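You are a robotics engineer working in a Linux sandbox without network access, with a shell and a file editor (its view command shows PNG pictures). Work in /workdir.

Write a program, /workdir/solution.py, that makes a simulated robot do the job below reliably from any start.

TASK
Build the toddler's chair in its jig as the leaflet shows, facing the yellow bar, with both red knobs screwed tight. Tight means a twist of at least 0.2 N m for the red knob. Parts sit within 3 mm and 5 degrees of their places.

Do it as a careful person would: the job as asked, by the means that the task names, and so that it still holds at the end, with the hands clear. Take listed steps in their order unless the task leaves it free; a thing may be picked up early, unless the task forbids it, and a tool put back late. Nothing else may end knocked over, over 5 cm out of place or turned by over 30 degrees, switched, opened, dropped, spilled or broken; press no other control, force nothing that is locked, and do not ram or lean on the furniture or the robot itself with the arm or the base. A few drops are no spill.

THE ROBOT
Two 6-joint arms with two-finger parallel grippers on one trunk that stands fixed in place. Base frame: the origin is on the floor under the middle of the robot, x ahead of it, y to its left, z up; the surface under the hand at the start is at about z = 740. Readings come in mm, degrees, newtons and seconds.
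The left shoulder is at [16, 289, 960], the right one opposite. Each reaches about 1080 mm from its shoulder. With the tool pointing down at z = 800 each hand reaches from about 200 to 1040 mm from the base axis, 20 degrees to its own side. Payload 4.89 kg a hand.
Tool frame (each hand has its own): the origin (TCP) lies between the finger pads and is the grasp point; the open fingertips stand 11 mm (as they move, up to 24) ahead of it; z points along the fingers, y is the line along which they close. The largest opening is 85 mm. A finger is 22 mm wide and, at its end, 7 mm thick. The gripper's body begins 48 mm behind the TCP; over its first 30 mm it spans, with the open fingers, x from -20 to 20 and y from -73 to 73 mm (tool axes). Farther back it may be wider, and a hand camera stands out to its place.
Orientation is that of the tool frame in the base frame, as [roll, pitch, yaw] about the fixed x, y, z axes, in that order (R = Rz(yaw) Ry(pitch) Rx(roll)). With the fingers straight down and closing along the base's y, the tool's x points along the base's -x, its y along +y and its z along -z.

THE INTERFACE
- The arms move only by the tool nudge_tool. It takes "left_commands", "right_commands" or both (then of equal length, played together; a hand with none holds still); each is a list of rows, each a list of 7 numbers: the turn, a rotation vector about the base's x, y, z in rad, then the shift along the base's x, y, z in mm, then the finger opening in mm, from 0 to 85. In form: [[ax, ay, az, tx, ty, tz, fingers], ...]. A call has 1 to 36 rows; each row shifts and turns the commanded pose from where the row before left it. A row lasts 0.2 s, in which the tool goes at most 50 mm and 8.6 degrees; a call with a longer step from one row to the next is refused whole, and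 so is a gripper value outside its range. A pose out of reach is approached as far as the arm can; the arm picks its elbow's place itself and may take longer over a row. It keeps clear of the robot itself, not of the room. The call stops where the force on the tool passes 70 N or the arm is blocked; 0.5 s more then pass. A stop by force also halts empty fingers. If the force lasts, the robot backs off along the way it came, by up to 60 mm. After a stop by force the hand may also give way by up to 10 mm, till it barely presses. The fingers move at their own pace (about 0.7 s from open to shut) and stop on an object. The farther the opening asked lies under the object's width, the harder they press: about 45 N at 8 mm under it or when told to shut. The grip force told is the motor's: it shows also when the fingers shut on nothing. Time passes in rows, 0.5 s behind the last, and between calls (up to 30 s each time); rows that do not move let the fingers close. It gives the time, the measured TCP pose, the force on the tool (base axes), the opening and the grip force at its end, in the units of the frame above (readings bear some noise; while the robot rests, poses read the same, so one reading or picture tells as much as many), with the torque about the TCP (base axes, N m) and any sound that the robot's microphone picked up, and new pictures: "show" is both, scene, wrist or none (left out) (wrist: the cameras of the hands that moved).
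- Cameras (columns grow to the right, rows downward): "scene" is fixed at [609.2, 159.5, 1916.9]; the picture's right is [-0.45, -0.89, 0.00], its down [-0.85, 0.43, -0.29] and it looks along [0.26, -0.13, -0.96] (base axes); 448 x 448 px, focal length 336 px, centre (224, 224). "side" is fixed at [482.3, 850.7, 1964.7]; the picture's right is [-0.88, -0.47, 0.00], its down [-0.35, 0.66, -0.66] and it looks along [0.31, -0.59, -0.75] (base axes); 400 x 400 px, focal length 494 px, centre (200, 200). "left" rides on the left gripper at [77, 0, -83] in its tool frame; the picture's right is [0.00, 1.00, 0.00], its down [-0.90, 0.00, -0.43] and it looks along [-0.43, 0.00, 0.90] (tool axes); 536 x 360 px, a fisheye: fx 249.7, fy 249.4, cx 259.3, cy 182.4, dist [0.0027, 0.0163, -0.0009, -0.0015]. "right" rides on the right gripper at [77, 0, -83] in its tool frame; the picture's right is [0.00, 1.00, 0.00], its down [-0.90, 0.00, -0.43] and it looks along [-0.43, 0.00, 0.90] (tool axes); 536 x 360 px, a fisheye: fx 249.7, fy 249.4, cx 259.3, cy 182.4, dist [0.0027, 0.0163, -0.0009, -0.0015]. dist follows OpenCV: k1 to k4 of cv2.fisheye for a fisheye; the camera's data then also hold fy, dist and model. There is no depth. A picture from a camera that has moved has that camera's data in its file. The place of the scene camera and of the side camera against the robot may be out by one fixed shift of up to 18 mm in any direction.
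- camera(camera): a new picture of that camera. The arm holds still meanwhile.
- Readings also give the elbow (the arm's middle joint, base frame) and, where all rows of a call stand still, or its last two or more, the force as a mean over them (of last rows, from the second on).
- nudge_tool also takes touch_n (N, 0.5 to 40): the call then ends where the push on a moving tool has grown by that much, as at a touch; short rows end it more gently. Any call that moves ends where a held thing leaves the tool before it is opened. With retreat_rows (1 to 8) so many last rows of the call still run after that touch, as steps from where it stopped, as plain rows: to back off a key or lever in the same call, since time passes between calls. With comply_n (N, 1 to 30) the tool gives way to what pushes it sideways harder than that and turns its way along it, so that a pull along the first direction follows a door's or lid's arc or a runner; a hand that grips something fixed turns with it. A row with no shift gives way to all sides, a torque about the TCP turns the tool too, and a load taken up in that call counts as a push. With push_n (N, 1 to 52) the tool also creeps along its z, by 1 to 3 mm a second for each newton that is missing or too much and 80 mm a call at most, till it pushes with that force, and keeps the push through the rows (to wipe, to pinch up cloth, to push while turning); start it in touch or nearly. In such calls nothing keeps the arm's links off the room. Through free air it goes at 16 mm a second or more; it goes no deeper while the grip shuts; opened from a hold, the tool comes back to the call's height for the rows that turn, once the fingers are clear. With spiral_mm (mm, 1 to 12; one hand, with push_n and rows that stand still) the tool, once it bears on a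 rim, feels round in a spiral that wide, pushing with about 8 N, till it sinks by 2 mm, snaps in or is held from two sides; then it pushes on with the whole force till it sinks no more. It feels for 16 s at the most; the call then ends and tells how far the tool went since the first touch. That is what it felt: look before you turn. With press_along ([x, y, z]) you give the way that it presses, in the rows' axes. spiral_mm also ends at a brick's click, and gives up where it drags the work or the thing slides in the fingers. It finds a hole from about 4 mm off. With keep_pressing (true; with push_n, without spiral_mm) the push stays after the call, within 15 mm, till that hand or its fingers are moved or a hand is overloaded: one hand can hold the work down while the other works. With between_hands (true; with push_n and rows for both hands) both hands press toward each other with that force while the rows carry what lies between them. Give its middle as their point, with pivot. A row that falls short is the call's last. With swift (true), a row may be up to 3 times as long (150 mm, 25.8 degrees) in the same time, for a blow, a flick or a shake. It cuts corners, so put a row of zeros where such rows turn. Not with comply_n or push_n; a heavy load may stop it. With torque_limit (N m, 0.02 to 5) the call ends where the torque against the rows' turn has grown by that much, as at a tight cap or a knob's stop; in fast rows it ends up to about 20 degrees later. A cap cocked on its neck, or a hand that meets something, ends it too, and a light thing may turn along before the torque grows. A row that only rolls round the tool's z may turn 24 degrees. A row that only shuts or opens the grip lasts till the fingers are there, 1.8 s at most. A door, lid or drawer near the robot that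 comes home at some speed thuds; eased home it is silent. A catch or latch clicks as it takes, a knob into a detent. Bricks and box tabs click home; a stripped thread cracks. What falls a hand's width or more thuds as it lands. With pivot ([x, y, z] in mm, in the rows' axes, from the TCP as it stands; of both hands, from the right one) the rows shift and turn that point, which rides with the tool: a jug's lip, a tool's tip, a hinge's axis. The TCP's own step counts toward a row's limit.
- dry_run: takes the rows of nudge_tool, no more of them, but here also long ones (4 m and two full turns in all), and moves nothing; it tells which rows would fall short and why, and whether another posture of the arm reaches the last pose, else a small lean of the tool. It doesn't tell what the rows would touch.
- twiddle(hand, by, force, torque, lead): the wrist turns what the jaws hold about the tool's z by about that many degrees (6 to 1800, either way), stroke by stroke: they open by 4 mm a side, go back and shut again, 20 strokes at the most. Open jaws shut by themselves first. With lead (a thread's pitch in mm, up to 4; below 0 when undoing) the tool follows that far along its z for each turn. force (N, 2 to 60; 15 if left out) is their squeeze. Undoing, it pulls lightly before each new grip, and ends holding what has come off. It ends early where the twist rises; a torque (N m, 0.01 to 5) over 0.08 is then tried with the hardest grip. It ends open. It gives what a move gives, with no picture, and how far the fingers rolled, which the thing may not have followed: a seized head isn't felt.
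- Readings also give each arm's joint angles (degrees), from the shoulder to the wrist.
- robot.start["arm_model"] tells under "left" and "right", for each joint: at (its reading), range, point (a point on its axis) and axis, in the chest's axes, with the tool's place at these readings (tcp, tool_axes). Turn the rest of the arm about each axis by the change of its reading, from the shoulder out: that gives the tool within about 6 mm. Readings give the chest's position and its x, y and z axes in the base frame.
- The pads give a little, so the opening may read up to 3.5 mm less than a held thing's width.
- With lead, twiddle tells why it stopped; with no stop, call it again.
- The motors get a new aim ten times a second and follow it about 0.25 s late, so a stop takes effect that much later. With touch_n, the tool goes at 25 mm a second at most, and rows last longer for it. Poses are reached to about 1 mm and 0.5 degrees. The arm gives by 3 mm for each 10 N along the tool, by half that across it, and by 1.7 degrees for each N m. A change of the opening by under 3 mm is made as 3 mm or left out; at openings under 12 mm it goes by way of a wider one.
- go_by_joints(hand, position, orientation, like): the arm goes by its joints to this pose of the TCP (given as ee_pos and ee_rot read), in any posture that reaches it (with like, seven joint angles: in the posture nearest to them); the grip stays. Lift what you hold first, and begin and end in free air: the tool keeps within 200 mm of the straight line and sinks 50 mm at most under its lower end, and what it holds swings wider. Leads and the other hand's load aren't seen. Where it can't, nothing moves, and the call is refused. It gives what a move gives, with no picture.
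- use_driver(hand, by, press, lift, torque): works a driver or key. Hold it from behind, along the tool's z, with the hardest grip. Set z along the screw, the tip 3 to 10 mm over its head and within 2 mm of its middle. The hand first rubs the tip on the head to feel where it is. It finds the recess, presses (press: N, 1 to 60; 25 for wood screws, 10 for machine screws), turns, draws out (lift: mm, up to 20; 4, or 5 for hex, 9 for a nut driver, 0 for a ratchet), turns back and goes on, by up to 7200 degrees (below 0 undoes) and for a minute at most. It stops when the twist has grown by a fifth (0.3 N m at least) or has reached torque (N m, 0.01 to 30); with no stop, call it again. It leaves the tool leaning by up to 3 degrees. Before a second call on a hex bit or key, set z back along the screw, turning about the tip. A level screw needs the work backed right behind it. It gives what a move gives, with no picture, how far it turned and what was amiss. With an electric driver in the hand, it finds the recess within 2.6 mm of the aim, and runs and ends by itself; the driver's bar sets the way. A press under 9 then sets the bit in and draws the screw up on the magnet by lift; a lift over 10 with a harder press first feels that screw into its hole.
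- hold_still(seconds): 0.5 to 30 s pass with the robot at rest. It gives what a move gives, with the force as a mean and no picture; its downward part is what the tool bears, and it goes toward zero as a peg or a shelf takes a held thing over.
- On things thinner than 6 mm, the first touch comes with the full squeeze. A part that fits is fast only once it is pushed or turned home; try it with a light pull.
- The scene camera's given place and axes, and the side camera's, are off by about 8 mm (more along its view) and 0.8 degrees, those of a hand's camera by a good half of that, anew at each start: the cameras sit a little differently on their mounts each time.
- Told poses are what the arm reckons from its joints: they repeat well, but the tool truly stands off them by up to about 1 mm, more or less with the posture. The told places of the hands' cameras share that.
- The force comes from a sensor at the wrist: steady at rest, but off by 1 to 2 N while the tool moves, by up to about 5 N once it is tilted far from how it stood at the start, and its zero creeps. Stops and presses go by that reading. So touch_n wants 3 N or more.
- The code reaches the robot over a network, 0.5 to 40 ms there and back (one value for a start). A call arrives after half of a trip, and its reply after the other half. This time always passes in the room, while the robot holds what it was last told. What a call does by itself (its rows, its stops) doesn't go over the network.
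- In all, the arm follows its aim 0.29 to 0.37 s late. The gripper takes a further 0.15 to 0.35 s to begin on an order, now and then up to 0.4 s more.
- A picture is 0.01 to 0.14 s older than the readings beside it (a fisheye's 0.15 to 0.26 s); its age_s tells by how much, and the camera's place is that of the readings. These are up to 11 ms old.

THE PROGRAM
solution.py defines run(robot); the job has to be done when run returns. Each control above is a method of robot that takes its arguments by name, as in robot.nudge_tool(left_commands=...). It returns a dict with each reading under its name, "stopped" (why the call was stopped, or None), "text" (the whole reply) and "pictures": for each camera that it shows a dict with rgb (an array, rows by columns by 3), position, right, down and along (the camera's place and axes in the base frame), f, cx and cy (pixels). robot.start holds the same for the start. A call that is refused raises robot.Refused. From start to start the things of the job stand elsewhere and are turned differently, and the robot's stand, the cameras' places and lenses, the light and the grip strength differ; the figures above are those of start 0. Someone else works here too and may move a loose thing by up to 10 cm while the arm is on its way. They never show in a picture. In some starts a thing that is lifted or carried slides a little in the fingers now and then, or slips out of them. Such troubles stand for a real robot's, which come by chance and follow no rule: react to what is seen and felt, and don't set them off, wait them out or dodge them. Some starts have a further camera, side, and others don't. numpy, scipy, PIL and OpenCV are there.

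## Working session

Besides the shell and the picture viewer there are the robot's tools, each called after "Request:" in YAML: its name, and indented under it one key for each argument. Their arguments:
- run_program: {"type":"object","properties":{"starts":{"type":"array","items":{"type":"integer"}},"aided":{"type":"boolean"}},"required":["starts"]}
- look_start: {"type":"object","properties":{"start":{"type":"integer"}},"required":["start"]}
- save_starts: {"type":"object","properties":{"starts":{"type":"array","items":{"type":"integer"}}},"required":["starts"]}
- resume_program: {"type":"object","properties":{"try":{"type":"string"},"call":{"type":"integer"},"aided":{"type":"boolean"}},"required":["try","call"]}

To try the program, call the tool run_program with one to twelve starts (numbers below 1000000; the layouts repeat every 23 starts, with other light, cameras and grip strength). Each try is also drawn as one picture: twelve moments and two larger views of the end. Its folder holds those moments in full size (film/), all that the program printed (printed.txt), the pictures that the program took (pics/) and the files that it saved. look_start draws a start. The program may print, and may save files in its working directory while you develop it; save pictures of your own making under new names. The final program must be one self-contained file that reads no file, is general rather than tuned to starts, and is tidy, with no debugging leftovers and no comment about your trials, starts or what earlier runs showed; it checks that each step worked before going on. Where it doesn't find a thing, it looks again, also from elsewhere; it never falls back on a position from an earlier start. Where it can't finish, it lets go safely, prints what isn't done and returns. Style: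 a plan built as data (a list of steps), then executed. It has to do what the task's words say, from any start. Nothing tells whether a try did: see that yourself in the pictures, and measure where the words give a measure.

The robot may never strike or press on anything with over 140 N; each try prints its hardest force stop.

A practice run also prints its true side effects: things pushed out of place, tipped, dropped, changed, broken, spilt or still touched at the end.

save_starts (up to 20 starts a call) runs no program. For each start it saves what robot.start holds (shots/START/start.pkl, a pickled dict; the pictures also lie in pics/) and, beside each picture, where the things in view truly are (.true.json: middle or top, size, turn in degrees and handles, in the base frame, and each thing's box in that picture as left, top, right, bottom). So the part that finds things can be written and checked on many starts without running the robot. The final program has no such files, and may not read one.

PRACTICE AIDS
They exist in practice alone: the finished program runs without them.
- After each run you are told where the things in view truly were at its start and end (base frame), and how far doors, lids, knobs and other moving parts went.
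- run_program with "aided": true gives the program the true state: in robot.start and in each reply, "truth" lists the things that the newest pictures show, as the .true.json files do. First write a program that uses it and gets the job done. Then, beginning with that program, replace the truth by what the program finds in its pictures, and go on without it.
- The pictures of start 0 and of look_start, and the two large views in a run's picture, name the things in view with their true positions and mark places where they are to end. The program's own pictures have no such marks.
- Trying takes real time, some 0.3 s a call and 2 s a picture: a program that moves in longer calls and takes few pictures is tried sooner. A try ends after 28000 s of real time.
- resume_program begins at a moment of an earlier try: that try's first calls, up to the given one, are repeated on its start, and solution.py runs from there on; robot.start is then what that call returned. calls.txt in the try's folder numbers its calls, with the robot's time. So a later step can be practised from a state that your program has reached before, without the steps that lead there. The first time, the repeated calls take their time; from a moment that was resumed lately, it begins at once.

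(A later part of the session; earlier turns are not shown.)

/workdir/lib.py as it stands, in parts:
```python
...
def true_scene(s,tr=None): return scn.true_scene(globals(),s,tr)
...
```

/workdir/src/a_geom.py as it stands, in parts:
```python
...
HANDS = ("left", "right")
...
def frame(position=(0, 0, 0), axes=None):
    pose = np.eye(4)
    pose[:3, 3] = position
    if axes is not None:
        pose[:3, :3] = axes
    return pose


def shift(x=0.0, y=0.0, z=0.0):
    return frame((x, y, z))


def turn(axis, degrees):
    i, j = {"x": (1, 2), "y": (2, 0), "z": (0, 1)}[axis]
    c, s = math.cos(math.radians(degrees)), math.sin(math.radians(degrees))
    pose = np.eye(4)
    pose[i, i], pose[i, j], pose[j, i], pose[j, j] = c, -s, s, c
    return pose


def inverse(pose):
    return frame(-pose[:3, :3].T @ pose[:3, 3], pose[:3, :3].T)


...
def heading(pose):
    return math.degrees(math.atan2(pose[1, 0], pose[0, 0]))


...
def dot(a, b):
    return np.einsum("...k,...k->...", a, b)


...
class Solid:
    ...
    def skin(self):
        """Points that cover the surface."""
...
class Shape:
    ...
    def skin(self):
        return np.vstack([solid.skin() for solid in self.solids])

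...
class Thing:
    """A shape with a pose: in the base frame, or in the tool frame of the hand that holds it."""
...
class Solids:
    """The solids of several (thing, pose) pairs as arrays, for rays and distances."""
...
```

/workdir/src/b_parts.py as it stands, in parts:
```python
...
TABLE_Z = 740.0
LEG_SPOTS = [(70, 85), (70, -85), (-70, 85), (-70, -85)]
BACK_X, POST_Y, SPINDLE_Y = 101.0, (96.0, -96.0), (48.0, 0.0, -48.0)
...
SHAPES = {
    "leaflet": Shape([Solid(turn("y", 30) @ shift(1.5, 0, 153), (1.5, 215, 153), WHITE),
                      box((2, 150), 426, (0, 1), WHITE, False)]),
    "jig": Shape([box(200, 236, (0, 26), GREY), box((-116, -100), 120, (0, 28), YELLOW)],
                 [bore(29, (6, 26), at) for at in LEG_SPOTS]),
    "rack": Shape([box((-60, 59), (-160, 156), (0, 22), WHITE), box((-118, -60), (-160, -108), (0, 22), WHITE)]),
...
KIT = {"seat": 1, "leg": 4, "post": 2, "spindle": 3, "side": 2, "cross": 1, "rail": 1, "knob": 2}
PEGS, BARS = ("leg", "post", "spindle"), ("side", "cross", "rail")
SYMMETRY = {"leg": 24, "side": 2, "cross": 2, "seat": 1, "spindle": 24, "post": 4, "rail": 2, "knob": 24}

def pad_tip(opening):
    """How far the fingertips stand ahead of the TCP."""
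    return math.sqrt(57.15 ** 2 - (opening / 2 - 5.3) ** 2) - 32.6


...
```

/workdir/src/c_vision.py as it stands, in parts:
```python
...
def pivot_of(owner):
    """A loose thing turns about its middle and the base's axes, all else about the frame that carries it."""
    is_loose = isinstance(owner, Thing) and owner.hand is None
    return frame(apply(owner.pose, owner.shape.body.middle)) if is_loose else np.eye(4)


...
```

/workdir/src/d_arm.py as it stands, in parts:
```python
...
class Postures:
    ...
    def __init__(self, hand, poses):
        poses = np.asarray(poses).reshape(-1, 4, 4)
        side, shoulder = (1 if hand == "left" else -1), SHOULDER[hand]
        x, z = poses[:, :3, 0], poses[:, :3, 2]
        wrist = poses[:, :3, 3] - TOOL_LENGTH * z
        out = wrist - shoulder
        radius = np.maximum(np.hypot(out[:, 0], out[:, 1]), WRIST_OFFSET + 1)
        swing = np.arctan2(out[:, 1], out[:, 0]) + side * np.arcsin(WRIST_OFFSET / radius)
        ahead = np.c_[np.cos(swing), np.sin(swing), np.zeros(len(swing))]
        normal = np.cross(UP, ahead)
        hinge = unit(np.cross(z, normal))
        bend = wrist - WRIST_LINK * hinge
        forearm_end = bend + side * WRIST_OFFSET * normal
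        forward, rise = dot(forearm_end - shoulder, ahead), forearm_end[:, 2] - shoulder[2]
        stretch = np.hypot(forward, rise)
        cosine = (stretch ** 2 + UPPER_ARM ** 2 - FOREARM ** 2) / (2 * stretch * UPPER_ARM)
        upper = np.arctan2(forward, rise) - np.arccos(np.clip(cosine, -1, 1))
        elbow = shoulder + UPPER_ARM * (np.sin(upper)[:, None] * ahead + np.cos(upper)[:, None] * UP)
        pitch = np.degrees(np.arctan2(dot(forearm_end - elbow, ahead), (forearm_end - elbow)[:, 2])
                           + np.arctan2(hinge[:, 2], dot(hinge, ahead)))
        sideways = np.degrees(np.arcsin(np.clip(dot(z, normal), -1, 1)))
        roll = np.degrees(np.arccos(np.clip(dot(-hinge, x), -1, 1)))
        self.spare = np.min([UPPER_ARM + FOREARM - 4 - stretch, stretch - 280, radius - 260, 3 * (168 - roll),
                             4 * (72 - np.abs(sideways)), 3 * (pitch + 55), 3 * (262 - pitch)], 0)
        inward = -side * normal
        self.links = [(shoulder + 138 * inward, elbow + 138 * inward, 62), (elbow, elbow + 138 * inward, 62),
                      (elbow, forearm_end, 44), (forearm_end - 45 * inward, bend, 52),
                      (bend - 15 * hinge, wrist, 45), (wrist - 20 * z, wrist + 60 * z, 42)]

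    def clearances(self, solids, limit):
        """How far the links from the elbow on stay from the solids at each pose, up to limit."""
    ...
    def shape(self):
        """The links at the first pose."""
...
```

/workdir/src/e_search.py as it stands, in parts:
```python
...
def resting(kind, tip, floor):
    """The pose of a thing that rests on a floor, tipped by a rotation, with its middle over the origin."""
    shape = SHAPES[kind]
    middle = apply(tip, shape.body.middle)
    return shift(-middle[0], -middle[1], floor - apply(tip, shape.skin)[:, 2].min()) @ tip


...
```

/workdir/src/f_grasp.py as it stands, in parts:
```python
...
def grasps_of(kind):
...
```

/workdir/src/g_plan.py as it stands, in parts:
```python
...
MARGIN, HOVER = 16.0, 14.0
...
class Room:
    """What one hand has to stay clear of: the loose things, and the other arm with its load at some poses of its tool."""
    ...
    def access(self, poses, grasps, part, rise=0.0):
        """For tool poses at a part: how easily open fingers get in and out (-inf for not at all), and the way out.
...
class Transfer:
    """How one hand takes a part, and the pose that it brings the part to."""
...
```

```bash
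cd /workdir && cat src/e_search.py src/f_grasp.py src/g_plan.py
```

```text
# ---------------------------------------------------------------------------
# Search: where on a level does a thing lie?
# ---------------------------------------------------------------------------

CELL = 3.0
LEVEL = np.stack(np.meshgrid(np.arange(480, 1230, CELL), np.arange(-780, 780, CELL), [0.0]), -1)[:, :, 0]


def table_colour(views):
    """The colour of the least reddish large area on the table's level."""
    spots = LEVEL[60:-60:4, 50:-40:4] + TABLE_Z * UP
    colours = np.vstack([sample(v.colour, v.project(spots))[v.covers(v.project(spots))] for v in views])
    return np.median(colours[colours[:, 0] < np.percentile(colours[:, 0], 5) + 0.5], 0)


def table_top(views):
    """The table, as far as its colour reaches to the front and to the sides."""
    pixels = [view.project(LEVEL + TABLE_Z * UP) for view in views]
    votes = sum(view.looks_like(p, TABLE) * view.covers(p) for view, p in zip(views, pixels))
    area = cv2.morphologyEx((votes > 1.5).astype(np.uint8), cv2.MORPH_OPEN, np.ones((5, 5)))
    labels, stats = cv2.connectedComponentsWithStats(area)[1:3]
    x, y, _ = LEVEL[labels == 1 + stats[1:, cv2.CC_STAT_AREA].argmax()].T
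    front, sides = np.percentile(x, 0.5) - 4, np.percentile(y, (0.2, 99.8))
    return Thing("table", np.eye(4), Shape([box((front, front + 700), sides, (TABLE_Z - 40, TABLE_Z), TABLE, False)]))


def level_map(views, things, materials, z):
    """For each spot of a level: how much it looks like the materials and unlike known things, and how well it is seen."""
    total, count = np.zeros(LEVEL.shape[:2]), np.zeros(LEVEL.shape[:2])
    for view in views:
        height, width = view.light.shape[:2]
        rays = view.rays(np.stack(np.meshgrid(np.arange(0, width, 4), np.arange(0, height, 4)), -1))
        distance, _, known, _ = (a.reshape(rays.shape[:2]) for a in Expected(view, things).along(rays.reshape(-1, 3)))
        distance = np.where(np.isin(known, materials + (UNKNOWN,)), 0, distance).astype(np.float32)
        pixels, away = view.project(LEVEL + z * UP), np.linalg.norm(LEVEL + z * UP - view.eye()[:3, 3], axis=2)
        free = sample(cv2.erode(distance, np.ones((2, 2))), pixels / 4 + 0.5) > 0.96 * away
        weight = (view.covers(pixels) & free) * (400 / away) ** 2
        behind = cv2.remap(known.astype(np.uint8), np.float32(pixels / 4), None, cv2.INTER_NEAREST)
        looks = np.max([view.looks_like(pixels, material) for material in materials], 0)
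        total += weight * looks * (1 - view.looks_like(pixels, behind))
        count += weight
    return np.float32(total / (count + 0.1)), np.float32(count / (count + 0.1))


def resting(kind, tip, floor):
    """The pose of a thing that rests on a floor, tipped by a rotation, with its middle over the origin."""
    shape = SHAPES[kind]
    middle = apply(tip, shape.body.middle)
    return shift(-middle[0], -middle[1], floor - apply(tip, shape.skin)[:, 2].min()) @ tip


def placings(kind, rest, views, things, count):
    """The likeliest poses of a resting thing, from how its cross-section matches a level map."""
    shape = SHAPES[kind]
    heights = apply(rest, shape.skin)[:, 2]
    z, material = heights.min() + (np.ptp(heights) / 2 if np.ptp(heights) < 50 else 2), shape.solids[0].material
    looks, seen = level_map(views, things, (WHITE, WOOD) if material == WHITE else (material,), z)
    reach = np.arange(-1, 1.001, 1 / math.ceil((shape.body.radius + 28) / CELL))
    reach *= CELL * (len(reach) // 2)
    spots = np.stack(np.meshgrid(reach, reach, [z]), -1).reshape(-1, 3)
    upright = rest[2, 2] > 0.99
    yaws = np.arange(0, 360 / SYMMETRY.get(kind, 1) if upright else 360, 4 if np.ptp(spots[:, 0]) > 90 else 30)
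    scores = []
    for yaw in yaws:
        gaps = Solids([(Thing(kind, rest), turn("z", yaw) @ rest)]).distances(spots).min(0).reshape(len(reach), -1)
        inside, ring = gaps < 1, np.abs(gaps - 10 - 0.6 * (z - heights.min())) < 6
        scores.append(cv2.filter2D(looks - 0.3 * seen, -1, inside / inside.sum(), borderType=cv2.BORDER_CONSTANT)
                      - cv2.filter2D(looks, -1, 0.7 * ring / ring.sum(), borderType=cv2.BORDER_CONSTANT))
    scores, poses = np.array(scores), []
    while len(poses) < count and scores.max() > 0.08:
        k, row, column = np.unravel_index(scores.argmax(), scores.shape)
        poses.append(frame(LEVEL[row, column]) @ turn("z", yaws[k]) @ rest)
        alike = np.minimum(np.abs(yaws - yaws[k]), yaws[-1] - np.abs(yaws - yaws[k])) < 30
        scores[alike, max(row - 12, 0):row + 13, max(column - 12, 0):column + 13] = 0
    return poses


def find(kind, rests, views, things, also_free=None):
    """The thing of this kind that the views confirm best, with its share of confirmed edges.

    The poses in also_free (owner: spreads) are fitted along with it.
    """
    also_free = also_free or {}
    before = {owner: owner.pose for owner in also_free}
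    best = (0.0, None, before)
    for pose in [pose for rest in rests for pose in placings(kind, rest, views, things, 6)]:
        thing = Thing(kind, pose)
        edges = fit(views, [thing], {thing: spreads(20, 20, yaw=8), **also_free}, things + [thing], (16, 10, 6, 4, 2.5))
        share, count = support(edges, thing)
        if share > best[0] and count > 15:
            best = (share, thing, {owner: owner.pose for owner in also_free})
        for owner in also_free:
            owner.pose = before[owner]
    for owner in also_free:
        owner.pose = best[2][owner]
    return best[1], best[0]


# ---------------------------------------------------------------------------
# Grasps: tool poses in the frame of a part
# ---------------------------------------------------------------------------

class Grasps:
    """Grasps across one width, each in all turns that the part's symmetry allows.

    rated holds (cost, pose). A rough grasp leaves the part askew in the fingers, good only for fetching it nearer.
    """

    def __init__(self, kind, width, opening, rated, rough=False, lead=np.eye(4)):
        self.width, self.opening, self.rough = width, opening, rough
        spins = [turn("z", 360 * k / SYMMETRY[kind]) for k in range(SYMMETRY[kind])]
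        self.poses = np.array([[spin @ pose for spin in spins] for _, pose in rated])
        self.entries = lead @ self.poses
        self.costs = np.array([cost for cost, _ in rated])


def by_tips(point, width, tilt, roll):
    """The tool, leaning along x, with the lowest corners of its pads at the height of the point."""
    tips = np.add(point, 11 * abs(math.sin(math.radians(tilt))) * UP)
    return tool_pose(tips, 0, tilt, roll) @ shift(z=-pad_tip(width))


def peg_grasps(kind, width, heights, best_tilt):
    rated = [(0.3 * rank + abs(tilt - best_tilt) / 30 + roll / 150, tool_pose((0, 0, z), 0, tilt, roll) @ shift(z=-6))
             for rank, z in enumerate(heights) for tilt in (30, 40, 50, 60, 75, 90) for roll in (0, 180)]
    return [Grasps(kind, width, round(width) + 14, rated)]


def bar_grasps(kind, places):
    """Across a bar's width or height from either face, and rough ones that lean over a bar too far off."""
    _, width, height = np.ptp(SHAPES[kind].skin, axis=0)
    families = []
    for across, deep, rolls in ((width, height, (0, 180)), (height, width, (90, 270))):
        rated = [(abs(x) / 50 + abs(tilt) / 60 + flip / 900 + (roll > 0),
                  about((0, 0, height / 2), turn("x", roll)) @ by_tips((x, 0, (height - deep) / 2 + 2.5), across, tilt, flip))
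                 for x in places for tilt in (0, 15, 30, 45, 55, 64) for flip in (0, 180) for roll in rolls]
        families.append(Grasps(kind, across, round(across) + 16, rated))
    rated, opening = [], round(width) + 18
    for x, tilt, flip, side, leaning, skew in itertools.product(places, (0, 20, 40, 55), (0, 180), (-1, 1), (10, 15, 20), (0, 12)):
        pose = turn("z", side * skew) @ turn("x", side * leaning) @ tool_pose((0, 0, 0), 0, tilt, flip)
        corners = apply(pose, [(u, v * (gap / 2 + thick), pad_tip(gap)) for gap, thick in ((width, 0), (opening, 7))
                               for v in (-1, 1) for u in (-11, 11)])
        pads = corners[:4].reshape(2, 2, 3)
        middle, rise = pads[np.arange(2), pads[..., 2].argmin(1)], 1.8 - corners[:, 2].min()
        if middle[:, 2].max() + rise < height - 3.5 and (tilt or not skew):
            pose = shift(x - middle[:, 0].mean(), -middle[:, 1].mean(), rise) @ pose
            rated.append((2 + abs(x) / 80 + tilt / 100 + leaning / 10 + skew / 12, pose))
    return families + [Grasps(kind, width, opening, rated, rough=True)]


# The seat is scooped off its stand: the lower finger slides under its front edge and lifts it, then the fingers shut.
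SEAT_EDGE = np.array([-110.0, 0.0, 0.5])
SCOOP_TILT = 26


def seat_grasps():
    rated = [(0, tool_pose((-113, 0, 8), 0, 90, roll)) for roll in (90, -90)]
    return [Grasps("seat", 16, 40, rated, lead=shift(-103, 0, 17.5) @ turn("y", SCOOP_TILT) @ shift(113, 0, -8))]


@functools.lru_cache(maxsize=None)
def grasps_of(kind):
    if kind == "seat":
        return seat_grasps()
    if kind == "knob":
        rated = [(abs(tilt - 53) / 15, by_tips((4 + 11 * math.cos(math.radians(tilt)), 0, 2.2), 27, tilt, 0))
                 for tilt in (45, 53, 60, 66)]
        return [Grasps(kind, 27, 39, rated)]
    if kind in BARS:
        return bar_grasps(kind, {"side": (24, -24, 45, -45, 70, -70), "cross": (0, 30, -30, 55, -55, 102, -102),
                                 "rail": (0, 22, -22, 45, -45, 70, -70, 100, -100)}[kind])
    return peg_grasps(kind, *{"leg": (22, (116, 98), 40), "post": (22, (146, 128), 50), "spindle": (17.6, (112, 135), 50)}[kind])


# ---------------------------------------------------------------------------
# Planning: routes, and by which hand and grasp a part gets where
# ---------------------------------------------------------------------------

MARGIN, HOVER = 16.0, 14.0
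APPROACH = ((0, 1.2), (6, 3.5), (16, 3.5), (30, 4), (45, 5), (60, 7))


def moved(poses, by):
    result = np.array(poses, float)
    result[..., :3, 3] += by
    return result


def arm_at(hand, tool, opening):
    """The gripper and the links of an arm, as things."""
    return [Thing("gripper", np.eye(4), gripper_shape(round(opening)), hand),
            Thing("links", np.eye(4), Postures(hand, tool).shape())]


class Room:
    """What one hand has to stay clear of: the loose things, and the other arm with its load at some poses of its tool."""

    def __init__(self, hand, things, other_tools=(), other_opening=85):
        self.hand = hand
        self.solids = Solids([(thing, thing.pose) for thing in things if thing.hand is None])
        loads = [thing for thing in things if thing.hand == other(hand)]
        self.other_arm = Solids([(thing, tool @ thing.pose if thing.hand else thing.pose) for tool in other_tools
                                 for thing in arm_at(other(hand), tool, other_opening) + loads])

    def clearances(self, poses, opening, load=None, spare=0.0):
        """How far gripper, load and arm stay from everything at each pose, up to MARGIN; negative out of reach."""
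        result = np.where(Postures(self.hand, poses).spare > spare, MARGIN, -999.0)
        reached, gripper = np.flatnonzero(result > 0), gripper_shape(round(opening)).body
        for start in range(0, len(reached), 150):
            which = reached[start:start + 150]
            arm, gaps = Postures(self.hand, poses[which]), []
            for solids, extra in ((self.solids, 0), (self.other_arm, 20)):
                gaps += [solids.clearances(gripper, poses[which], MARGIN + extra) - extra,
                         arm.clearances(solids, MARGIN + extra) - extra]
                if load:
                    gaps.append(solids.clearances(load.shape.body, poses[which] @ load.pose, MARGIN + extra) - extra)
            result[which] = np.min(gaps, 0)
        return result

    def access(self, poses, grasps, part, rise=0.0):
        """For tool poses at a part: how easily open fingers get in and out (-inf for not at all), and the way out.

        With rise, the shut fingers also have to come down from that high.
        """
        flat, own = poses.reshape(-1, 4, 4), Solids([(part, part.pose)])
        ease, ways = np.full(len(flat), -np.inf), np.zeros((len(flat), 3))
        usable = np.flatnonzero(self.clearances(flat, grasps.width, spare=3) > 1.2)
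        for height in np.linspace(0, rise, 4)[1:] if rise else ():
            usable = usable[self.clearances(moved(flat[usable], height * UP), grasps.width, spare=3) > 3]
        back = -flat[:, :3, 2]
        for way in (back, np.tile(UP, (len(flat), 1)), unit(back * (1, 1, 0))):
            live, total = usable[np.isinf(ease[usable]) & (np.linalg.norm(way[usable], axis=1) > 0.5)], np.zeros(len(flat))
            for distance, margin in APPROACH:
                there = moved(flat[live], distance * way[live])
                gaps = self.clearances(there, grasps.opening)
                total[live] += gaps
                live = live[(gaps > margin) & (own.clearances(gripper_shape(grasps.opening).body, there, 2) > 0.5)]
            ease[live], ways[live] = 1.5 * total[live] / (MARGIN * len(APPROACH)), way[live]
        spare = np.minimum(Postures(self.hand, flat).spare, Postures(self.hand, moved(flat, rise * UP)).spare)
        ease += 1.5 * np.sqrt(np.clip(spare, 0, 50) / 50) + 0.2 * dot(flat[:, :3, 2], unit((flat[:, :3, 3] - SHOULDER[self.hand]) * (1, 1, 0)))
        return ease.reshape(poses.shape[:-2]), ways.reshape(poses.shape[:-2] + (3,))

    def route(self, start, goal, opening, load=None):
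        """Tool poses of a free way from start to goal, or None. Near its ends the way may be as tight as they are."""
        ends, rng = np.array([start, goal]), np.random.default_rng(0)
        at_ends = self.clearances(ends, opening, load, spare=-30)

        def free(poses):
            away = np.linalg.norm(poses[None, :, :3, 3] - ends[:, None, :3, 3], axis=2)
            needed = np.minimum((at_ends[:, None] - 1.2 + 0.15 * np.maximum(away - 40, 0)).min(0), MARGIN - 1)
            return (self.clearances(poses, opening, load, spare=-30) > needed) & (
                Postures(self.hand, poses).spare > np.minimum(0, Postures(self.hand, ends).spare.min() - 1))

        halfway = line(start, goal)[len(line(start, goal)) // 2]
        nodes = [moved(end, (-back, 0, up)) for end in ends for back in (0, 70, 170) for up in (0, 40, 100, 170, 260)][1:]
        nodes = [start, goal] + nodes + [moved(end, -80 * end[:3, 2]) for end in ends]
        nodes += [frame((x, y, z), pose[:3, :3]) for pose in (start, goal, halfway) for y in ends[:, 1, 3]
                  for x, z in ((620, 1000), (680, 1150))]
        for _ in range(3):
            path = lazy_path(np.array(nodes), free)
            if path is not None:
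                return path
            for end in [start, goal] * 20:
                jog = moved(about(end[:3, 3], turn("z", rng.uniform(-15, 15))) @ end, rng.uniform(-20, 20, 3) * (1, 1, 0))
                roam = tool_pose(moved(end, rng.uniform((-250, -150, 0), (50, 150, 300)))[:3, 3],
                                 *rng.uniform((-70, 0, -90), (70, 60, 90)))
                nodes += [jog, moved(jog, 70 * UP), roam]
        return None


def lazy_path(nodes, free):
    """The shortest way from the first node to the second over the others, testing only the stretches that it tries."""
    nodes = nodes[(np.arange(len(nodes)) < 2) | free(nodes)]
    cosine = (np.einsum("aij,bij->ab", nodes[:, :3, :3], nodes[:, :3, :3]) - 1) / 2
    costs = np.linalg.norm(nodes[:, None, :3, 3] - nodes[:, :3, 3], axis=2) + 120 * np.arccos(np.clip(cosine, -1, 1)) + 25
    tested = set()
    for _ in range(250):
        before = dijkstra(costs, indices=1, return_predecessors=True)[1]
        if before[0] < 0:
            break
        path = [0]
        while path[-1] != 1:
            path.append(before[path[-1]])
        for a, b in zip(path, path[1:]):
            if (a, b) not in tested and not all(free(line(nodes[a], nodes[b], *pace)).all() for pace in ((40, 15), (7, 3))):
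                costs[a, b] = costs[b, a] = 0
                break
            tested.add((a, b))
        else:
            return nodes[path]
    return None


class Transfer:
    """How one hand takes a part, and the pose that it brings the part to."""

    def __init__(self, hand, part, grasps, index, way, goal, score):
        self.hand, self.part, self.grasps, self.way, self.goal, self.score = hand, part, grasps, way, goal, score
        self.entry, self.hold = grasps.entries[index], grasps.poses[index]


def without(things, *gone):
    return [thing for thing in things if thing not in gone]


class Transfers:
    """All ways to take a part where it lies."""

    def __init__(self, part, things):
        self.part, self.options = part, []
        for hand in HANDS:
            room = Room(hand, without(things, part))
            for grasps in grasps_of(part.kind):
                ease, ways = room.access(part.pose @ grasps.entries, grasps, part)
                rows = np.flatnonzero(np.isfinite(ease).any(1))
                rows = rows[np.argsort(grasps.costs[rows] - ease[rows].max(1))][:40]
                if len(rows):
                    self.options.append((room, grasps, rows, ease[rows] - grasps.costs[rows, None], ways[rows]))

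    def to(self, goal, rise, rough=False):
        """The best transfer to the goal, coming down from rise above it, or None."""
        best = None
        for room, grasps, rows, taking, ways in self.options:
            if rough or not grasps.rough:
                starts, ends = self.part.pose @ grasps.poses[rows], goal @ grasps.poses[rows]
                leaving = room.access(ends, grasps, Thing(self.part.kind, goal), rise)[0]
                alike = np.einsum("naij,nbij->nab", starts[..., :3, :3], ends[..., :3, :3])
                scores = taking[:, :, None] + leaving[:, None, :] + 0.2 * alike
                n, a, b = np.unravel_index(scores.argmax(), scores.shape)
                if scores.max() > (best.score if best else -np.inf):
                    spun = ends[n, b] @ inverse(grasps.poses[rows[n], a])
                    best = Transfer(room.hand, self.part, grasps, (rows[n], a), ways[n, a], spun, scores.max())
        return best


def staging_spots(part, things):
    """Free poses for a part on the table in the attitude that it has, the roomiest near the front first."""
    table, jig = (next(thing for thing in things if thing.kind == kind) for kind in ("table", "jig"))
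    low, high = table.shape.skin.min(0), table.shape.skin.max(0)
    rest = rest_like(part)
    places = itertools.product(np.arange(low[0] + 45, 1000, 25), np.arange(low[1] + 170, high[1] - 170, 35), (0,))
    yaws = range(0, 360 // SYMMETRY[part.kind] if rest[2, 2] > 0.99 else 360, 30)
    spots = np.array([frame(place) @ turn("z", yaw) @ rest for place in places for yaw in yaws])
    solids, body = Solids([(thing, thing.pose) for thing in without(things, part, table) if not thing.hand]), part.shape.body
    gaps = np.concatenate([solids.clearances(body, spots[k:k + 200], 45) for k in range(0, len(spots), 200)])
    reach = (body.centres @ spots[:, 0, :3].T - body.radii[:, None]).min(0) + spots[:, 0, 3]
    costs = np.linalg.norm(spots[:, :2, 3] - (690, jig.pose[1, 3] - 120), axis=1) - 6 * gaps
    return [spots[k] for k in np.argsort(costs) if gaps[k] > 18 and reach[k] > low[0] + 15]
```

```bash
cd /workdir && cat lib.py scn.py dev.py build.py py; cat t/f2.py t/p1.py; cat base.py | head -120
```

```text
import glob,pickle,time
for _f in sorted(glob.glob('/workdir/src/[a-y]_*.py')): exec(compile(open(_f).read(),_f,'exec'))
from PIL import Image, ImageDraw
from dev import tile
import scn
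def true_scene(s,tr=None): return scn.true_scene(globals(),s,tr)
def mkview(pic,cam,state,cams,offsets=None):
    tools={h:frame(state[h+'_ee_pos'],Rotation.from_euler('xyz',state[h+'_ee_rot'],degrees=True).as_matrix()) for h in HANDS}
    robot=[Thing('robot',np.eye(4),gripper_shape(round(max(0,state[h+'_finger_gap']))),h) for h in HANDS]+[Thing('robot',np.eye(4),Postures(h,tools[h]).shape()) for h in HANDS]
    return View(pic,cam,cams[cam],tools,offsets or {h:Offset() for h in HANDS},robot)
def loadview(path,cams):
    r=pickle.load(open(path,'rb')); cam=list(r['pictures'])[0]
    return mkview(r['pictures'][cam],cam,r['state'],cams)
def survey(s,run='017'):
    cams={h:Camera() for h in HANDS}
    views=[mkview(*list(r['pictures'].items())[0][::-1],r['state'],cams) for r in pickle.load(open(f'runs/{run}_start{s}/survey.pkl','rb'))]
    return cams,views
def T(kind,x,y,z,yaw=0): return Thing(kind,shift(x,y,z)@turn('z',yaw))
def pstr(P): return '%s rpy%s'%(P[:3,3].round(2),Rotation.from_matrix(P[:3,:3]).as_euler('xyz',degrees=True).round(2))
def overlay(view,edges,sc=2,crop=None,label=''):
    im=Image.fromarray(np.asarray(view.picture['rgb'])); im=im.resize((int(im.width*sc),int(im.height*sc)),Image.BICUBIC); d=ImageDraw.Draw(im)
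    for e in edges:
        if e.view is not view or not len(e.local): continue
        px=(view.project(e.points())+0.5)*sc; m=e.misses()
        for p,mi,w in zip(px,m,e.weight):
            c=(0,0,255) if w<0.05 else (0,255,0) if abs(mi)<0.6 else (255,140,0) if abs(mi)<1.3 else (255,0,0)
            d.rectangle([p[0]-1,p[1]-1,p[0],p[1]],fill=c)
    if crop: im=im.crop([c*sc for c in crop])
    im=im.rotate(180)
    ImageDraw.Draw(im).text((4,4),label,fill=(255,0,255))
    return im
np.set_printoptions(suppress=True,linewidth=170,precision=2)
# true scenes from saved starts
from tr import truth
NAMES={'turned chair leg':'leg','bored side stretcher':'side','notched cross stretcher':'cross','bored chair seat':'seat','square back post':'post','round back spindle':'spindle','thick top rail':'rail','red knob':'knob'}
def true_scene(G,s,tr=None):
    Thing,shift,turn=G['Thing'],G['shift'],G['turn']
    out=[]
    for t in (tr or truth(s%23)):
        k=NAMES[t['name']]; x,y,z=t['centre']; yaw=t['yaw']
        if k=='seat': yaw+=90; jy=y-290
        if k=='post': yaw+=90
        z0={'leg':748,'post':747,'spindle':747,'seat':762,'knob':762}.get(k,740)
        out.append(Thing(k,shift(x,y,z0)@turn('z',yaw)))
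    out+=[Thing('jig',shift(800,jy,740)),Thing('rack',shift(880,jy-298,740)),Thing('stand',shift(790,jy+290,740)),Thing('table',shift(),G['Shape']([G['box']((568,1268),(-620,700),(700,740),G['TABLE'],False)])),Thing('leaflet',shift(1085.6,jy+385,740))]
    return out
import numpy as np, pickle, cv2, json
from PIL import Image, ImageDraw
def load(path):
    r=pickle.load(open(path,'rb'))
    return list(r['pictures'].values())[0] if 'pictures' in r else r
def proj(p,X,C=None,R=None):
    C=np.array(p['position']) if C is None else C
    R=np.array([p['right'],p['down'],p['along']]) if R is None else R
    q=(X-C)@R.T
    if 'dist' in p:
        r=np.hypot(q[...,0],q[...,1])+1e-9; th=np.arctan2(r,q[...,2]); k=p['dist']; t2=th*th
        d=th*(1+t2*(k[0]+t2*(k[1]+t2*(k[2]+t2*k[3]))))/r
        return np.stack([p['f']*d*q[...,0]+p['cx'],p['fy']*d*q[...,1]+p['cy']],-1)
    return np.stack([p['f']*q[...,0]/q[...,2]+p['cx'],p['f']*q[...,1]/q[...,2]+p['cy']],-1)
def ortho(p,o,u,v,ur,vr,sc,grid=10,**k):
    # plane o+a*u+b*v ; a to the right, b up
    a=np.arange(ur[0],ur[1],1/sc); b=np.arange(vr[1],vr[0],-1/sc)
    X=np.array(o)+a[None,:,None]*np.array(u)+b[:,None,None]*np.array(v)
    uv=proj(p,X,**k).astype(np.float32)
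    im=Image.fromarray(cv2.remap(p['rgb'],uv[...,0],uv[...,1],cv2.INTER_CUBIC)); d=ImageDraw.Draw(im,'RGBA')
    if grid:
        for t in range(int(np.ceil(ur[0]/grid))*grid,int(ur[1]),grid):
            d.line([((t-ur[0])*sc,0),((t-ur[0])*sc,im.height)],fill=(255,0,255,70)); 
            if t%(2*grid)==0: d.text(((t-ur[0])*sc,0),str(t),fill=(255,0,0))
        for t in range(int(np.ceil(vr[0]/grid))*grid,int(vr[1]),grid):
            d.line([(0,(vr[1]-t)*sc),(im.width,(vr[1]-t)*sc)],fill=(255,0,255,70)); 
            if t%(2*grid)==0: d.text((0,(vr[1]-t)*sc),str(t),fill=(255,0,0))
    return im
def tile(ims,cols,out='v/a.png'):
    w=max(i.width for i in ims); h=max(i.height for i in ims)
    W=Image.new('RGB',(w*cols,h*((len(ims)+cols-1)//cols)))
    for i,im in enumerate(ims): W.paste(im,(w*(i%cols),h*(i//cols)))
    W.save(out)
import glob,sys
parts=[open(f).read() for f in sorted(glob.glob('/workdir/src/[a-y]_*.py'))]
parts+=[open(f).read() for f in sys.argv[1:]]
open('/workdir/solution.py','w').write(''.join(parts))
#!/bin/bash
PYTHONPATH=$PYTHONPATH:/workdir OMP_NUM_THREADS=1 OPENBLAS_NUM_THREADS=1 exec python "$@"
from lib import *
import sys
I=np.eye(4)
for s in map(int,sys.argv[1:]):
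    cams,views=survey(s); truth=true_scene(s); t=time.time()
    for h in HANDS: cams[h].table_colour=table_colour([v for v in views if v.hand==h])
    things=[table_top(views)]; print(s,things[0].shape.skin.min(0),things[0].shape.skin.max(0))
    mounts={c:spreads(4,4,4,.5,.5,.5) for c in cams.values()}
    def show(x,sh):
        if x is None: print('NONE'); return
        y=min([k for k in truth if k.kind==x.kind],key=lambda k:np.linalg.norm((k.pose-x.pose)[:3,3]))
        print(x.kind,'%.2f'%sh,(x.pose-y.pose)[:2,3].round(1),round((heading(x.pose)-heading(y.pose)+90)%180-90,1),'%.0fs'%(time.time()-t),end=' | ')
    for kind,floor in (('seat',762),('jig',740),('leaflet',738.5),('rack',740)):
        x,sh=find(kind,[resting(kind,I,floor)],views,things,{} if kind=='leaflet' else mounts); show(x,sh); things.append(x)
    things+=[Thing(k,things[-1].pose@p) for k,p in RACK_SOCKETS]
    free=dict(mounts); free.update({x:spreads(5,5,yaw=3) for x in things[1:] if x.kind!='leaflet'})
    free.update({v.offsets[v.hand]:spreads(.5,.5,.5,.08,.08,.08) for v in views})
    E=fit(views,[x for x in things[1:] if x.kind!='leaflet'],free,things,(6,4,2.5))
    E+=fit(views,[things[3]],{things[3]:spreads(20,20,yaw=5)},things)
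    print()
    for x in things[1:5]: show(x,support(E,x)[0])
    for h in HANDS: print(h,pstr(cams[h].pose),end=' ')
    print()
    for kind,floor in (('side',740),('side',740),('cross',740),('rail',740),('knob',762),('knob',762)):
        x,sh=find(kind,[resting(kind,I,floor)],views,things); show(x,sh)
        if x: things.append(x)
    print()
from lib import *
import sys
STEPS=[('leg',shift(x,y,6),20) for x,y in LEG_SPOTS]+[('side',shift(0,y,56),100) for y in(85,-85)]+[('cross',shift(0,0,56)@turn('z',90),16),('seat',shift(10,0,149),7)]+[('spindle',shift(101,y,141),15) for y in SPINDLE_Y]+[('post',shift(101,y,141),15) for y in POST_Y]+[('rail',shift(101,0,306)@turn('z',90),42)]+[('knob',shift(101,y,346),6) for y in POST_Y]
def ts(P):
    z=P[:3,2]; return 'az%d t%d'%(math.degrees(math.atan2(z[1],z[0])),math.degrees(math.acos(min(1,-z[2]))))
def opts(TT): return ','.join(o[0].hand[0]+('~' if o[1].rough else '')+str(len(o[2])) for o in TT.options)
for s in map(int,sys.argv[1:]):
    things=true_scene(s); jig=[x for x in things if x.kind=='jig'][0]; done=[]; t=time.time(); out=[]
    now={p:opts(Transfers(p,things)) for p in things if p.kind in BARS}
    for kind,home,entry in STEPS:
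        best=None; goal=jig.pose@home; cands=sorted([x for x in things if x.kind==kind and x not in done],key=lambda x:np.linalg.norm((x.pose-goal)[:2,3]))
        for p in cands:
            TT=Transfers(p,things); best=TT.to(goal,entry+HOVER)
            if best: break
        if best: out.append(best.hand[0] if kind not in('rail','seat') else '%s:%s%.1f(%s)'%(kind,best.hand[0],best.score,ts(best.goal@best.hold)))
        else: out.append('%s(%d,%d,%d)[%s|%s]'%(kind.upper(),*p.pose[:2,3],heading(p.pose),opts(TT),now.get(p)))
        p.pose=goal@shift(z={'seat':-9,'knob':-6}.get(kind,0)); done.append(p)
    print(s,int(jig.pose[1,3]),' '.join(out),flush=True)
import numpy as np, pickle, math
from scipy.spatial.transform import Rotation as Rot
def rpy(a): return Rot.from_euler('xyz',a,degrees=True).as_matrix()
def rz(a): return Rot.from_euler('z',a,degrees=True).as_matrix()
def ry(a): return Rot.from_euler('y',a,degrees=True).as_matrix()
def rx(a): return Rot.from_euler('x',a,degrees=True).as_matrix()
def tool(az=0,tilt=0,roll=0):
    # fingers lean towards azimuth az by tilt; camera behind/below at roll 0
    return rz(az)@ry(-tilt)@np.diag([-1.,1,-1])@rz(roll)
LOG=open('log.txt','w')
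def say(*a): LOG.write(' '.join(str(x) for x in a)+'\n'); LOG.flush()
class B:
    def __init__(s,robot):
        s.r=robot; s.last=robot.start; s.n=0
        s.g={h:min(85.,robot.start.get(h+'_finger_gap',85)) for h in ('left','right')}
    def p(s,h): return np.array(s.last[h+'_ee_pos'],float)
    def R(s,h): return rpy(s.last[h+'_ee_rot'])
    def rep(s,h,tag=''):
        L=s.last
        say('%.0fs'%L['time'],h[0],tag,L[h+'_ee_pos'],L[h+'_ee_rot'],'F',L[h+'_contact_force'],'T',L[h+'_ft_torque'],'g',L[h+'_finger_gap'],L[h+'_finger_force'],(L['stopped'] or '')[:70],{k:v for k,v in L.items() if not k.startswith(('hardest','left','right','chest','t','pic','stop'))} or '')
    def rows(s,h,rows,tag='rows',**kw):
        rows=[[float(x) for x in r] for r in rows]
        for i in range(0,len(rows),36):
            s.last=s.r.nudge_tool(**{h+'_commands':rows[i:i+36]},**kw)
        s.rep(h,tag); return s.last
    def go(s,h,p,R=None,g=None,step=40,**kw):
        p=np.array(p,float); R=s.R(h) if R is None else R
        if g is not None: s.g[h]=g
        rv=Rot.from_matrix(R@s.R(h).T).as_rotvec(); d=p-s.p(h)
        n=max(1,int(math.ceil(max(np.linalg.norm(d)/step,np.degrees(np.linalg.norm(rv))/8))))
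        return s.rows(h,[[*(rv/n),*(d/n),s.g[h]]]*n,'go%s'%p.round(1),**kw)
    def by(s,h,d,n=1,**kw):
        return s.rows(h,[[0,0,0,*(np.array(d)/n),s.g[h]]]*n,'by%s'%np.round(d,1),**kw)
    def grip(s,h,g):
        s.g[h]=g; return s.rows(h,[[0]*6+[g]],'grip%s'%g)
    def shot(s,c,name):
        r=s.r.camera(camera=c)
        r['state']={k:v for k,v in s.last.items() if k not in('pictures','truth')}
        pickle.dump(r,open(name+'.pkl','wb'))
        return r
    def truth(s,key):
        r=s.r.camera(camera='scene')
        for t in r['truth']:
            if key in t['name']: say('   TRUE',t['name'],t['centre'],t['yaw'],t['tilt'],t['foot_top_z'])
```

View /workdir/start0/pics/000_side.png

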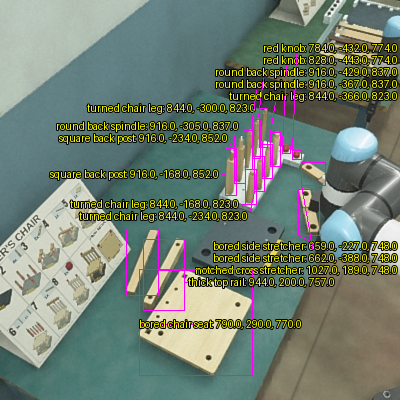

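```bash
cd /workdir && python - <<'EOF'
import re
p='src/d_arm.py'; s=open(p).read()
s=s.replace("""        pitch = np.degrees(np.arctan2(dot(forearm_end - elbow, ahead), (forearm_end - elbow)[:, 2])
""","""        pitch = np.degrees(np.arctan2(dot(forearm_end - elbow, ahead), (forearm_end - elbow)[:, 2]) % (2 * math.pi)
""").replace("3 * (262 - pitch)","3 * (269 - pitch)")
open(p,'w').write(s)

p='src/f_grasp.py'; s=open(p).read()
s=s.replace("""    for x, tilt, flip, side, leaning, skew in itertools.product(places, (0, 20, 40, 55), (0, 180), (-1, 1), (10, 15, 20), (0, 12)):
""","""    for x, tilt, flip, side, leaning, skew in itertools.product(
            places, (0, 20, 40, 55), (0, 180), (-1, 1), (6, 10, 13, 17, 21, 28, 35), (0, 12)):
""")
s=s.replace('''"cross": (0, 30, -30, 55, -55, 102, -102)''','''"cross": (0, 30, -30, 55, -55, 102, -102, 111, -111)''')
open(p,'w').write(s)

p='src/g_plan.py'; s=open(p).read()
i=s.index('class Transfer:')
s=s[:i]+'''class Transfer:
    """How one hand takes a part, and the pose that it brings the part to."""

    def __init__(self, hand, part, grasps, index, way, goal, score):
        self.hand, self.part, self.grasps, self.way, self.goal, self.score = hand, part, grasps, way, goal, score
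        self.entry, self.hold = grasps.entries[index], grasps.poses[index]


def without(things, *gone):
    return [thing for thing in things if thing not in gone]


class Transfers:
    """All ways to take a part where it lies."""

    def __init__(self, part, things):
        self.part, self.rooms = part, [Room(hand, without(things, part)) for hand in HANDS]
        self.takings = {}

    def taking(self, room, grasps):
        """The grasps that can be had, the best first, with their ease and way in each turn."""
        if (room, grasps) not in self.takings:
            ease, ways = room.access(self.part.pose @ grasps.entries, grasps, self.part)
            ease -= grasps.costs[:, None]
            rows = np.argsort(-ease.max(1))[:np.isfinite(ease).any(1).sum()]
            self.takings[room, grasps] = rows, ease[rows], ways[rows]
        return self.takings[room, grasps]

    def exist(self):
        return any(len(self.taking(room, grasps)[0]) for grasps in grasps_of(self.part.kind) for room in self.rooms)

    def to(self, goal, rise, staging=False):
        """The best transfer to the goal, coming down from rise above it, or None."""
        best = None
        for grasps, room in itertools.product(grasps_of(self.part.kind), self.rooms):
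            if grasps.rough and (not staging or best and not best.grasps.rough):
                continue
            rows, taking, ways = (column[:60 if staging else None] for column in self.taking(room, grasps))
            if len(rows):
                starts, ends = self.part.pose @ grasps.poses[rows], goal @ grasps.poses[rows]
                leaving = room.access(ends, grasps, Thing(self.part.kind, goal), rise)[0]
                alike = np.einsum("naij,nbij->nab", starts[..., :3, :3], ends[..., :3, :3])
                scores = taking[:, :, None] + leaving[:, None, :] + 0.2 * alike
                n, a, b = np.unravel_index(scores.argmax(), scores.shape)
                if scores.max() > (best.score if best else -np.inf):
                    spun = ends[n, b] @ inverse(grasps.poses[rows[n], a])
                    best = Transfer(room.hand, self.part, grasps, (rows[n], a), ways[n, a], spun, scores.max())
        return best


def first(things, kind):
    return next(thing for thing in things if thing.kind == kind)


def staging_spots(kind, tip, things):
    """Free poses for a part on the table, unlike each other, the roomiest near the jig's front first."""
    table, jig, body = first(things, "table"), first(things, "jig"), SHAPES[kind].body
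    low, high, rest = table.shape.skin.min(0), table.shape.skin.max(0), resting(kind, tip, TABLE_Z)
    places = itertools.product(np.arange(low[0] + 45, 1000, 25), np.arange(low[1] + 170, high[1] - 170, 35), (0,))
    yaws = range(0, 360 // SYMMETRY[kind] if tip[2, 2] > 0.99 else 360, 30)
    spots = np.array([frame(place) @ turn("z", yaw) @ rest for place in places for yaw in yaws])
    solids = Solids([(thing, thing.pose) for thing in without(things, table) if not thing.hand])
    gaps = np.concatenate([solids.clearances(body, spots[k:k + 200], 45) for k in range(0, len(spots), 200)])
    front = (body.centres @ spots[:, 0, :3].T - body.radii[:, None]).min(0) + spots[:, 0, 3]
    costs = np.linalg.norm(spots[:, :2, 3] - (690, jig.pose[1, 3] - 120), axis=1) - 6 * gaps
    spots = spots[[k for k in np.argsort(costs) if gaps[k] > 18 and front[k] > low[0] + 15]]
    while len(spots):
        yield spots[0]
        spots = spots[np.linalg.norm(spots[:, :3] @ (100, 0, 0, 0) - spots[0, :3] @ (100, 0, 0, 0), axis=1)
                      + np.linalg.norm(spots[:, :3, 3] - spots[0, :3, 3], axis=1) > 85]


def staging(part, things, later, suits):
    """A transfer that sets the part down on the table where it suits, with the things as they will stand later."""
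    transfers = Transfers(part, things)
    tip = max(TIPS[part.kind], key=lambda tip: tip[2, :3] @ part.pose[2, :3])
    if transfers.exist():
        for spot in itertools.islice(staging_spots(part.kind, tip, without(things + later, part)), 30):
            transfer = transfers.to(spot, HOVER, staging=True)
            if transfer and suits(Thing(part.kind, transfer.goal)):
                return transfer
    return None


def blockers(part, things, loose):
    """As few as possible of the nearby loose things without which the part could be taken."""
    middle, gone = pivot_of(part)[:3, 3], []
    for thing in sorted(without(loose, part), key=lambda thing: np.linalg.norm(pivot_of(thing)[:3, 3] - middle))[:8]:
        gone.append(thing)
        if Transfers(part, without(things, *gone)).exist():
            for spared in gone[:-1]:
                if Transfers(part, without(things, *without(gone, spared))).exist():
                    gone.remove(spared)
            return gone
    return []
'''
open(p,'w').write(s)

p='src/b_parts.py'; s=open(p).read()
s=s.replace('''

def pad_tip(opening):''','''
# The attitudes in which each part can rest, the usual one first.
TIPS = {kind: [turn("x", angle) for angle in angles] for kind, angles in {
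    "leg": (0, 92), "post": (0, 90), "spindle": (0, 90), "side": (0, 180, 90), "cross": (0, 180, 90),
    "rail": (0, 90, 180), "seat": (0, 180), "knob": (0, 180, 90)}.items()}


def pad_tip(opening):''')
open(p,'w').write(s)
EOF
cat > t/p4.py <<'EOF'
from lib import *
import sys
STEPS=[('leg',shift(x,y,6),20) for x,y in LEG_SPOTS]+[('side',shift(0,y,56),100) for y in(85,-85)]+[('cross',shift(0,0,56)@turn('z',90),16),('seat',shift(10,0,149),7)]+[('spindle',shift(101,y,141),15) for y in SPINDLE_Y]+[('post',shift(101,y,141),15) for y in POST_Y]+[('rail',shift(101,0,306)@turn('z',90),42)]+[('knob',shift(101,y,346),6) for y in POST_Y]
def ts(P):
    z=P[:3,2]; return 'az%d t%d'%(math.degrees(math.atan2(z[1],z[0])),math.degrees(math.acos(min(1,-z[2]))))
def ps(P): return '(%d,%d,%d)'%(*P[:2,3],heading(P))
for s in map(int,sys.argv[1:]):
    things=true_scene(s); jig=first(things,'jig'); done=[]; t=time.time(); out=[]
    def stage(p,k,early):
        kind,home,entry=STEPS[k]; goal=jig.pose@home
        earlier={x[0] for x in STEPS[:k]}-{kind}
        later=[x for x in things if x.kind not in earlier or x in done]+[Thing(a,jig.pose@b) for a,b,_ in STEPS[len(done):k]] if early else things
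        if early and Transfers(p,later).to(goal,entry+HOVER): return
        tr=staging(p,things,later,lambda x:Transfers(x,without(later,p)).to(goal,entry+HOVER))
        if tr: out.append('[%s%s>%s%s%s]'%(kind,ps(p.pose),tr.hand[0],'~' if tr.grasps.rough else '',ps(tr.goal))); p.pose=tr.goal; return True
        out.append('[%s%s NO %s]'%(kind,ps(p.pose),[x.kind for x in blockers(p,things,[x for x in things if x.kind in KIT and x not in done])]))
    for p in things:
        if p.kind in BARS: stage(p,[x[0] for x in STEPS].index(p.kind),True)
    for k,(kind,home,entry) in enumerate(STEPS):
        best=None; goal=jig.pose@home; cands=sorted([x for x in things if x.kind==kind and x not in done],key=lambda x:np.linalg.norm((x.pose-goal)[:2,3]))
        for again in (0,1):
            for p in cands:
                TT=Transfers(p,things); best=TT.to(goal,entry+HOVER)
                if best: break
            if best or again or not any(stage(p,k,False) for p in cands): break
        if best: out.append(best.hand[0] if kind not in('rail','seat') else '%s:%s%.1f(%s)'%(kind,best.hand[0],best.score,ts(best.goal@best.hold)))
        else: out.append(kind.upper())
        p.pose=goal@shift(z={'seat':-9,'knob':-6}.get(kind,0)); done.append(p)
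    print(s,int(jig.pose[1,3]),' '.join(out),'%.0fs'%(time.time()-t),flush=True)
EOF
(./py t/p4.py 0 1 2 3 4 5 6 7 8 9 10 11 > /tmp/a.txt 2>&1 &  ./py t/p4.py 12 13 14 15 16 17 18 19 20 21 22 > /tmp/b.txt 2>&1; wait); cat /tmp/a.txt /tmp/b.txt
```

```text
0 0 l r r r l r l seat:l6.1(az0 t90) r r r r r rail:l3.2(az-90 t54) r r 10s
1 0 [cross(1032,314,-91)>l~(613,-100,-90)] [rail(961,232,-102)>l~(613,180,-90)] l r r r r r l [seat(790,290,0) NO ['rail']] SEAT r r r r r rail:r3.2(az90 t54) r r 18s
2 100 [cross(1051,385,-87)>l~(613,110,-90)] l l l r l r l seat:l6.4(az0 t90) r r r l r rail:l3.7(az-90 t54) r r 15s
3 50 [cross(1040,367,-93)>l~(613,-30,-90)] [rail(948,297,-99)>l~(963,75,-90)] l l r r l r l seat:l6.3(az0 t90) r r r l r rail:l2.9(az-90 t54) r r 18s
4 50 [cross(1031,398,98)>l~(613,-345,90)] [rail(1046,18,173)>l(963,75,90)] l l r r l r r seat:l6.3(az0 t90) r r r l r rail:l2.9(az-90 t54) r r 15s
5 50 [rail(919,180,171)>l(613,-30,90)] l l r r l r l seat:l6.3(az0 t90) r r r l r rail:l3.9(az-90 t54) r r 13s
6 150 [rail(1051,69,144)>l(613,110,90)] l l l r l r l seat:l6.2(az0 t90) r r r l r rail:l3.9(az-90 t54) l r 14s
7 50 [cross(1024,404,103)>l~(613,145,90)] l l r r l r l seat:l6.3(az0 t90) r r r l r rail:l3.4(az-90 t54) r r 14s
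8 50 [rail(1061,66,146)>l(613,110,90)] l l r r l r l seat:l6.3(az0 t90) r r r l r rail:l3.8(az-90 t54) r r 12s
9 0 [cross(975,58,70)>r(613,-135,90)] l r r r r r l seat:l6.1(az0 t90) r r r r r rail:l2.6(az-90 t54) r r 13s
10 0 [cross(1006,237,-90)>l~(688,-275,-120)] [rail(945,340,-97)>l(613,145,-90)] l r r r l r r [seat(790,290,0) NO ['rail']] SEAT r r r r r rail:r3.2(az90 t54) r r 26s
11 0 [cross(1046,-35,-21)>l(613,180,-90)] l r r r l r l seat:l6.1(az0 t90) r r r r r rail:l2.2(az-90 t54) r r 13s
12 50 [side(1038,-142,179) NO ['post']] [rail(1048,51,-104)>l~(613,75,-90)] l l r r l [side(1038,-142,179) NO ['post']] SIDE l seat:l6.3(az0 t90) r r r l r rail:l3.8(az-90 t54) r r 15s
13 50 l l r r l r l seat:l6.3(az0 t90) r r r l r rail:r2.5(az90 t54) r r 9s
14 -50 [side(1021,-192,92) NO ['post']] [cross(1039,-21,-158)>r(663,-240,119)] l r r r r [side(1021,-192,92) NO ['post']] SIDE r seat:r6.2(az0 t90) r r r r r rail:l1.5(az-90 t54) r r 12s
15 0 l r r r l r l seat:l6.1(az0 t90) r r r r r rail:r1.8(az90 t54) r r 10s
16 50 [cross(1037,410,-91)>l~(663,-65,-60)] [rail(1054,63,39)>l~(613,215,90)] l l r r l r l [seat(790,340,0) NO ['rail']] SEAT r r r l r rail:l3.8(az-90 t54) r r 16s
17 100 [rail(1048,95,161)>l(613,-30,90)] l l l r l r l seat:l6.4(az0 t90) r r r l r rail:l4.0(az-90 t54) r r 13s
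18 50 l l r r l r l seat:l6.3(az0 t90) r r r l r [rail(983,46,75)>r(663,-135,119)] rail:l3.6(az-90 t54) r r 13s
19 150 l l l r l r l seat:l6.2(az0 t90) r r r l r rail:l1.6(az-90 t54) l r 11s
20 50 [cross(1039,349,-90)>l~(713,-170,-60)] [rail(963,353,-97)>l(963,75,90)] l l r r l r l seat:l6.3(az0 t90) r r r l r rail:l2.9(az-90 t54) r r 16s
21 50 [cross(1035,350,-90)>l~(613,40,-90)] [rail(994,307,-89)>l~(963,75,-90)] l l r r l r l seat:l6.3(az0 t90) r r r l r rail:l2.9(az-90 t54) r r 17s
22 150 [side(1020,123,-176)>l(613,39,90)] [cross(804,321,169)>l~(613,285,90)] l l l r l l l seat:l6.2(az0 t90) r r r l r rail:l3.6(az-90 t54) l r 18s
```

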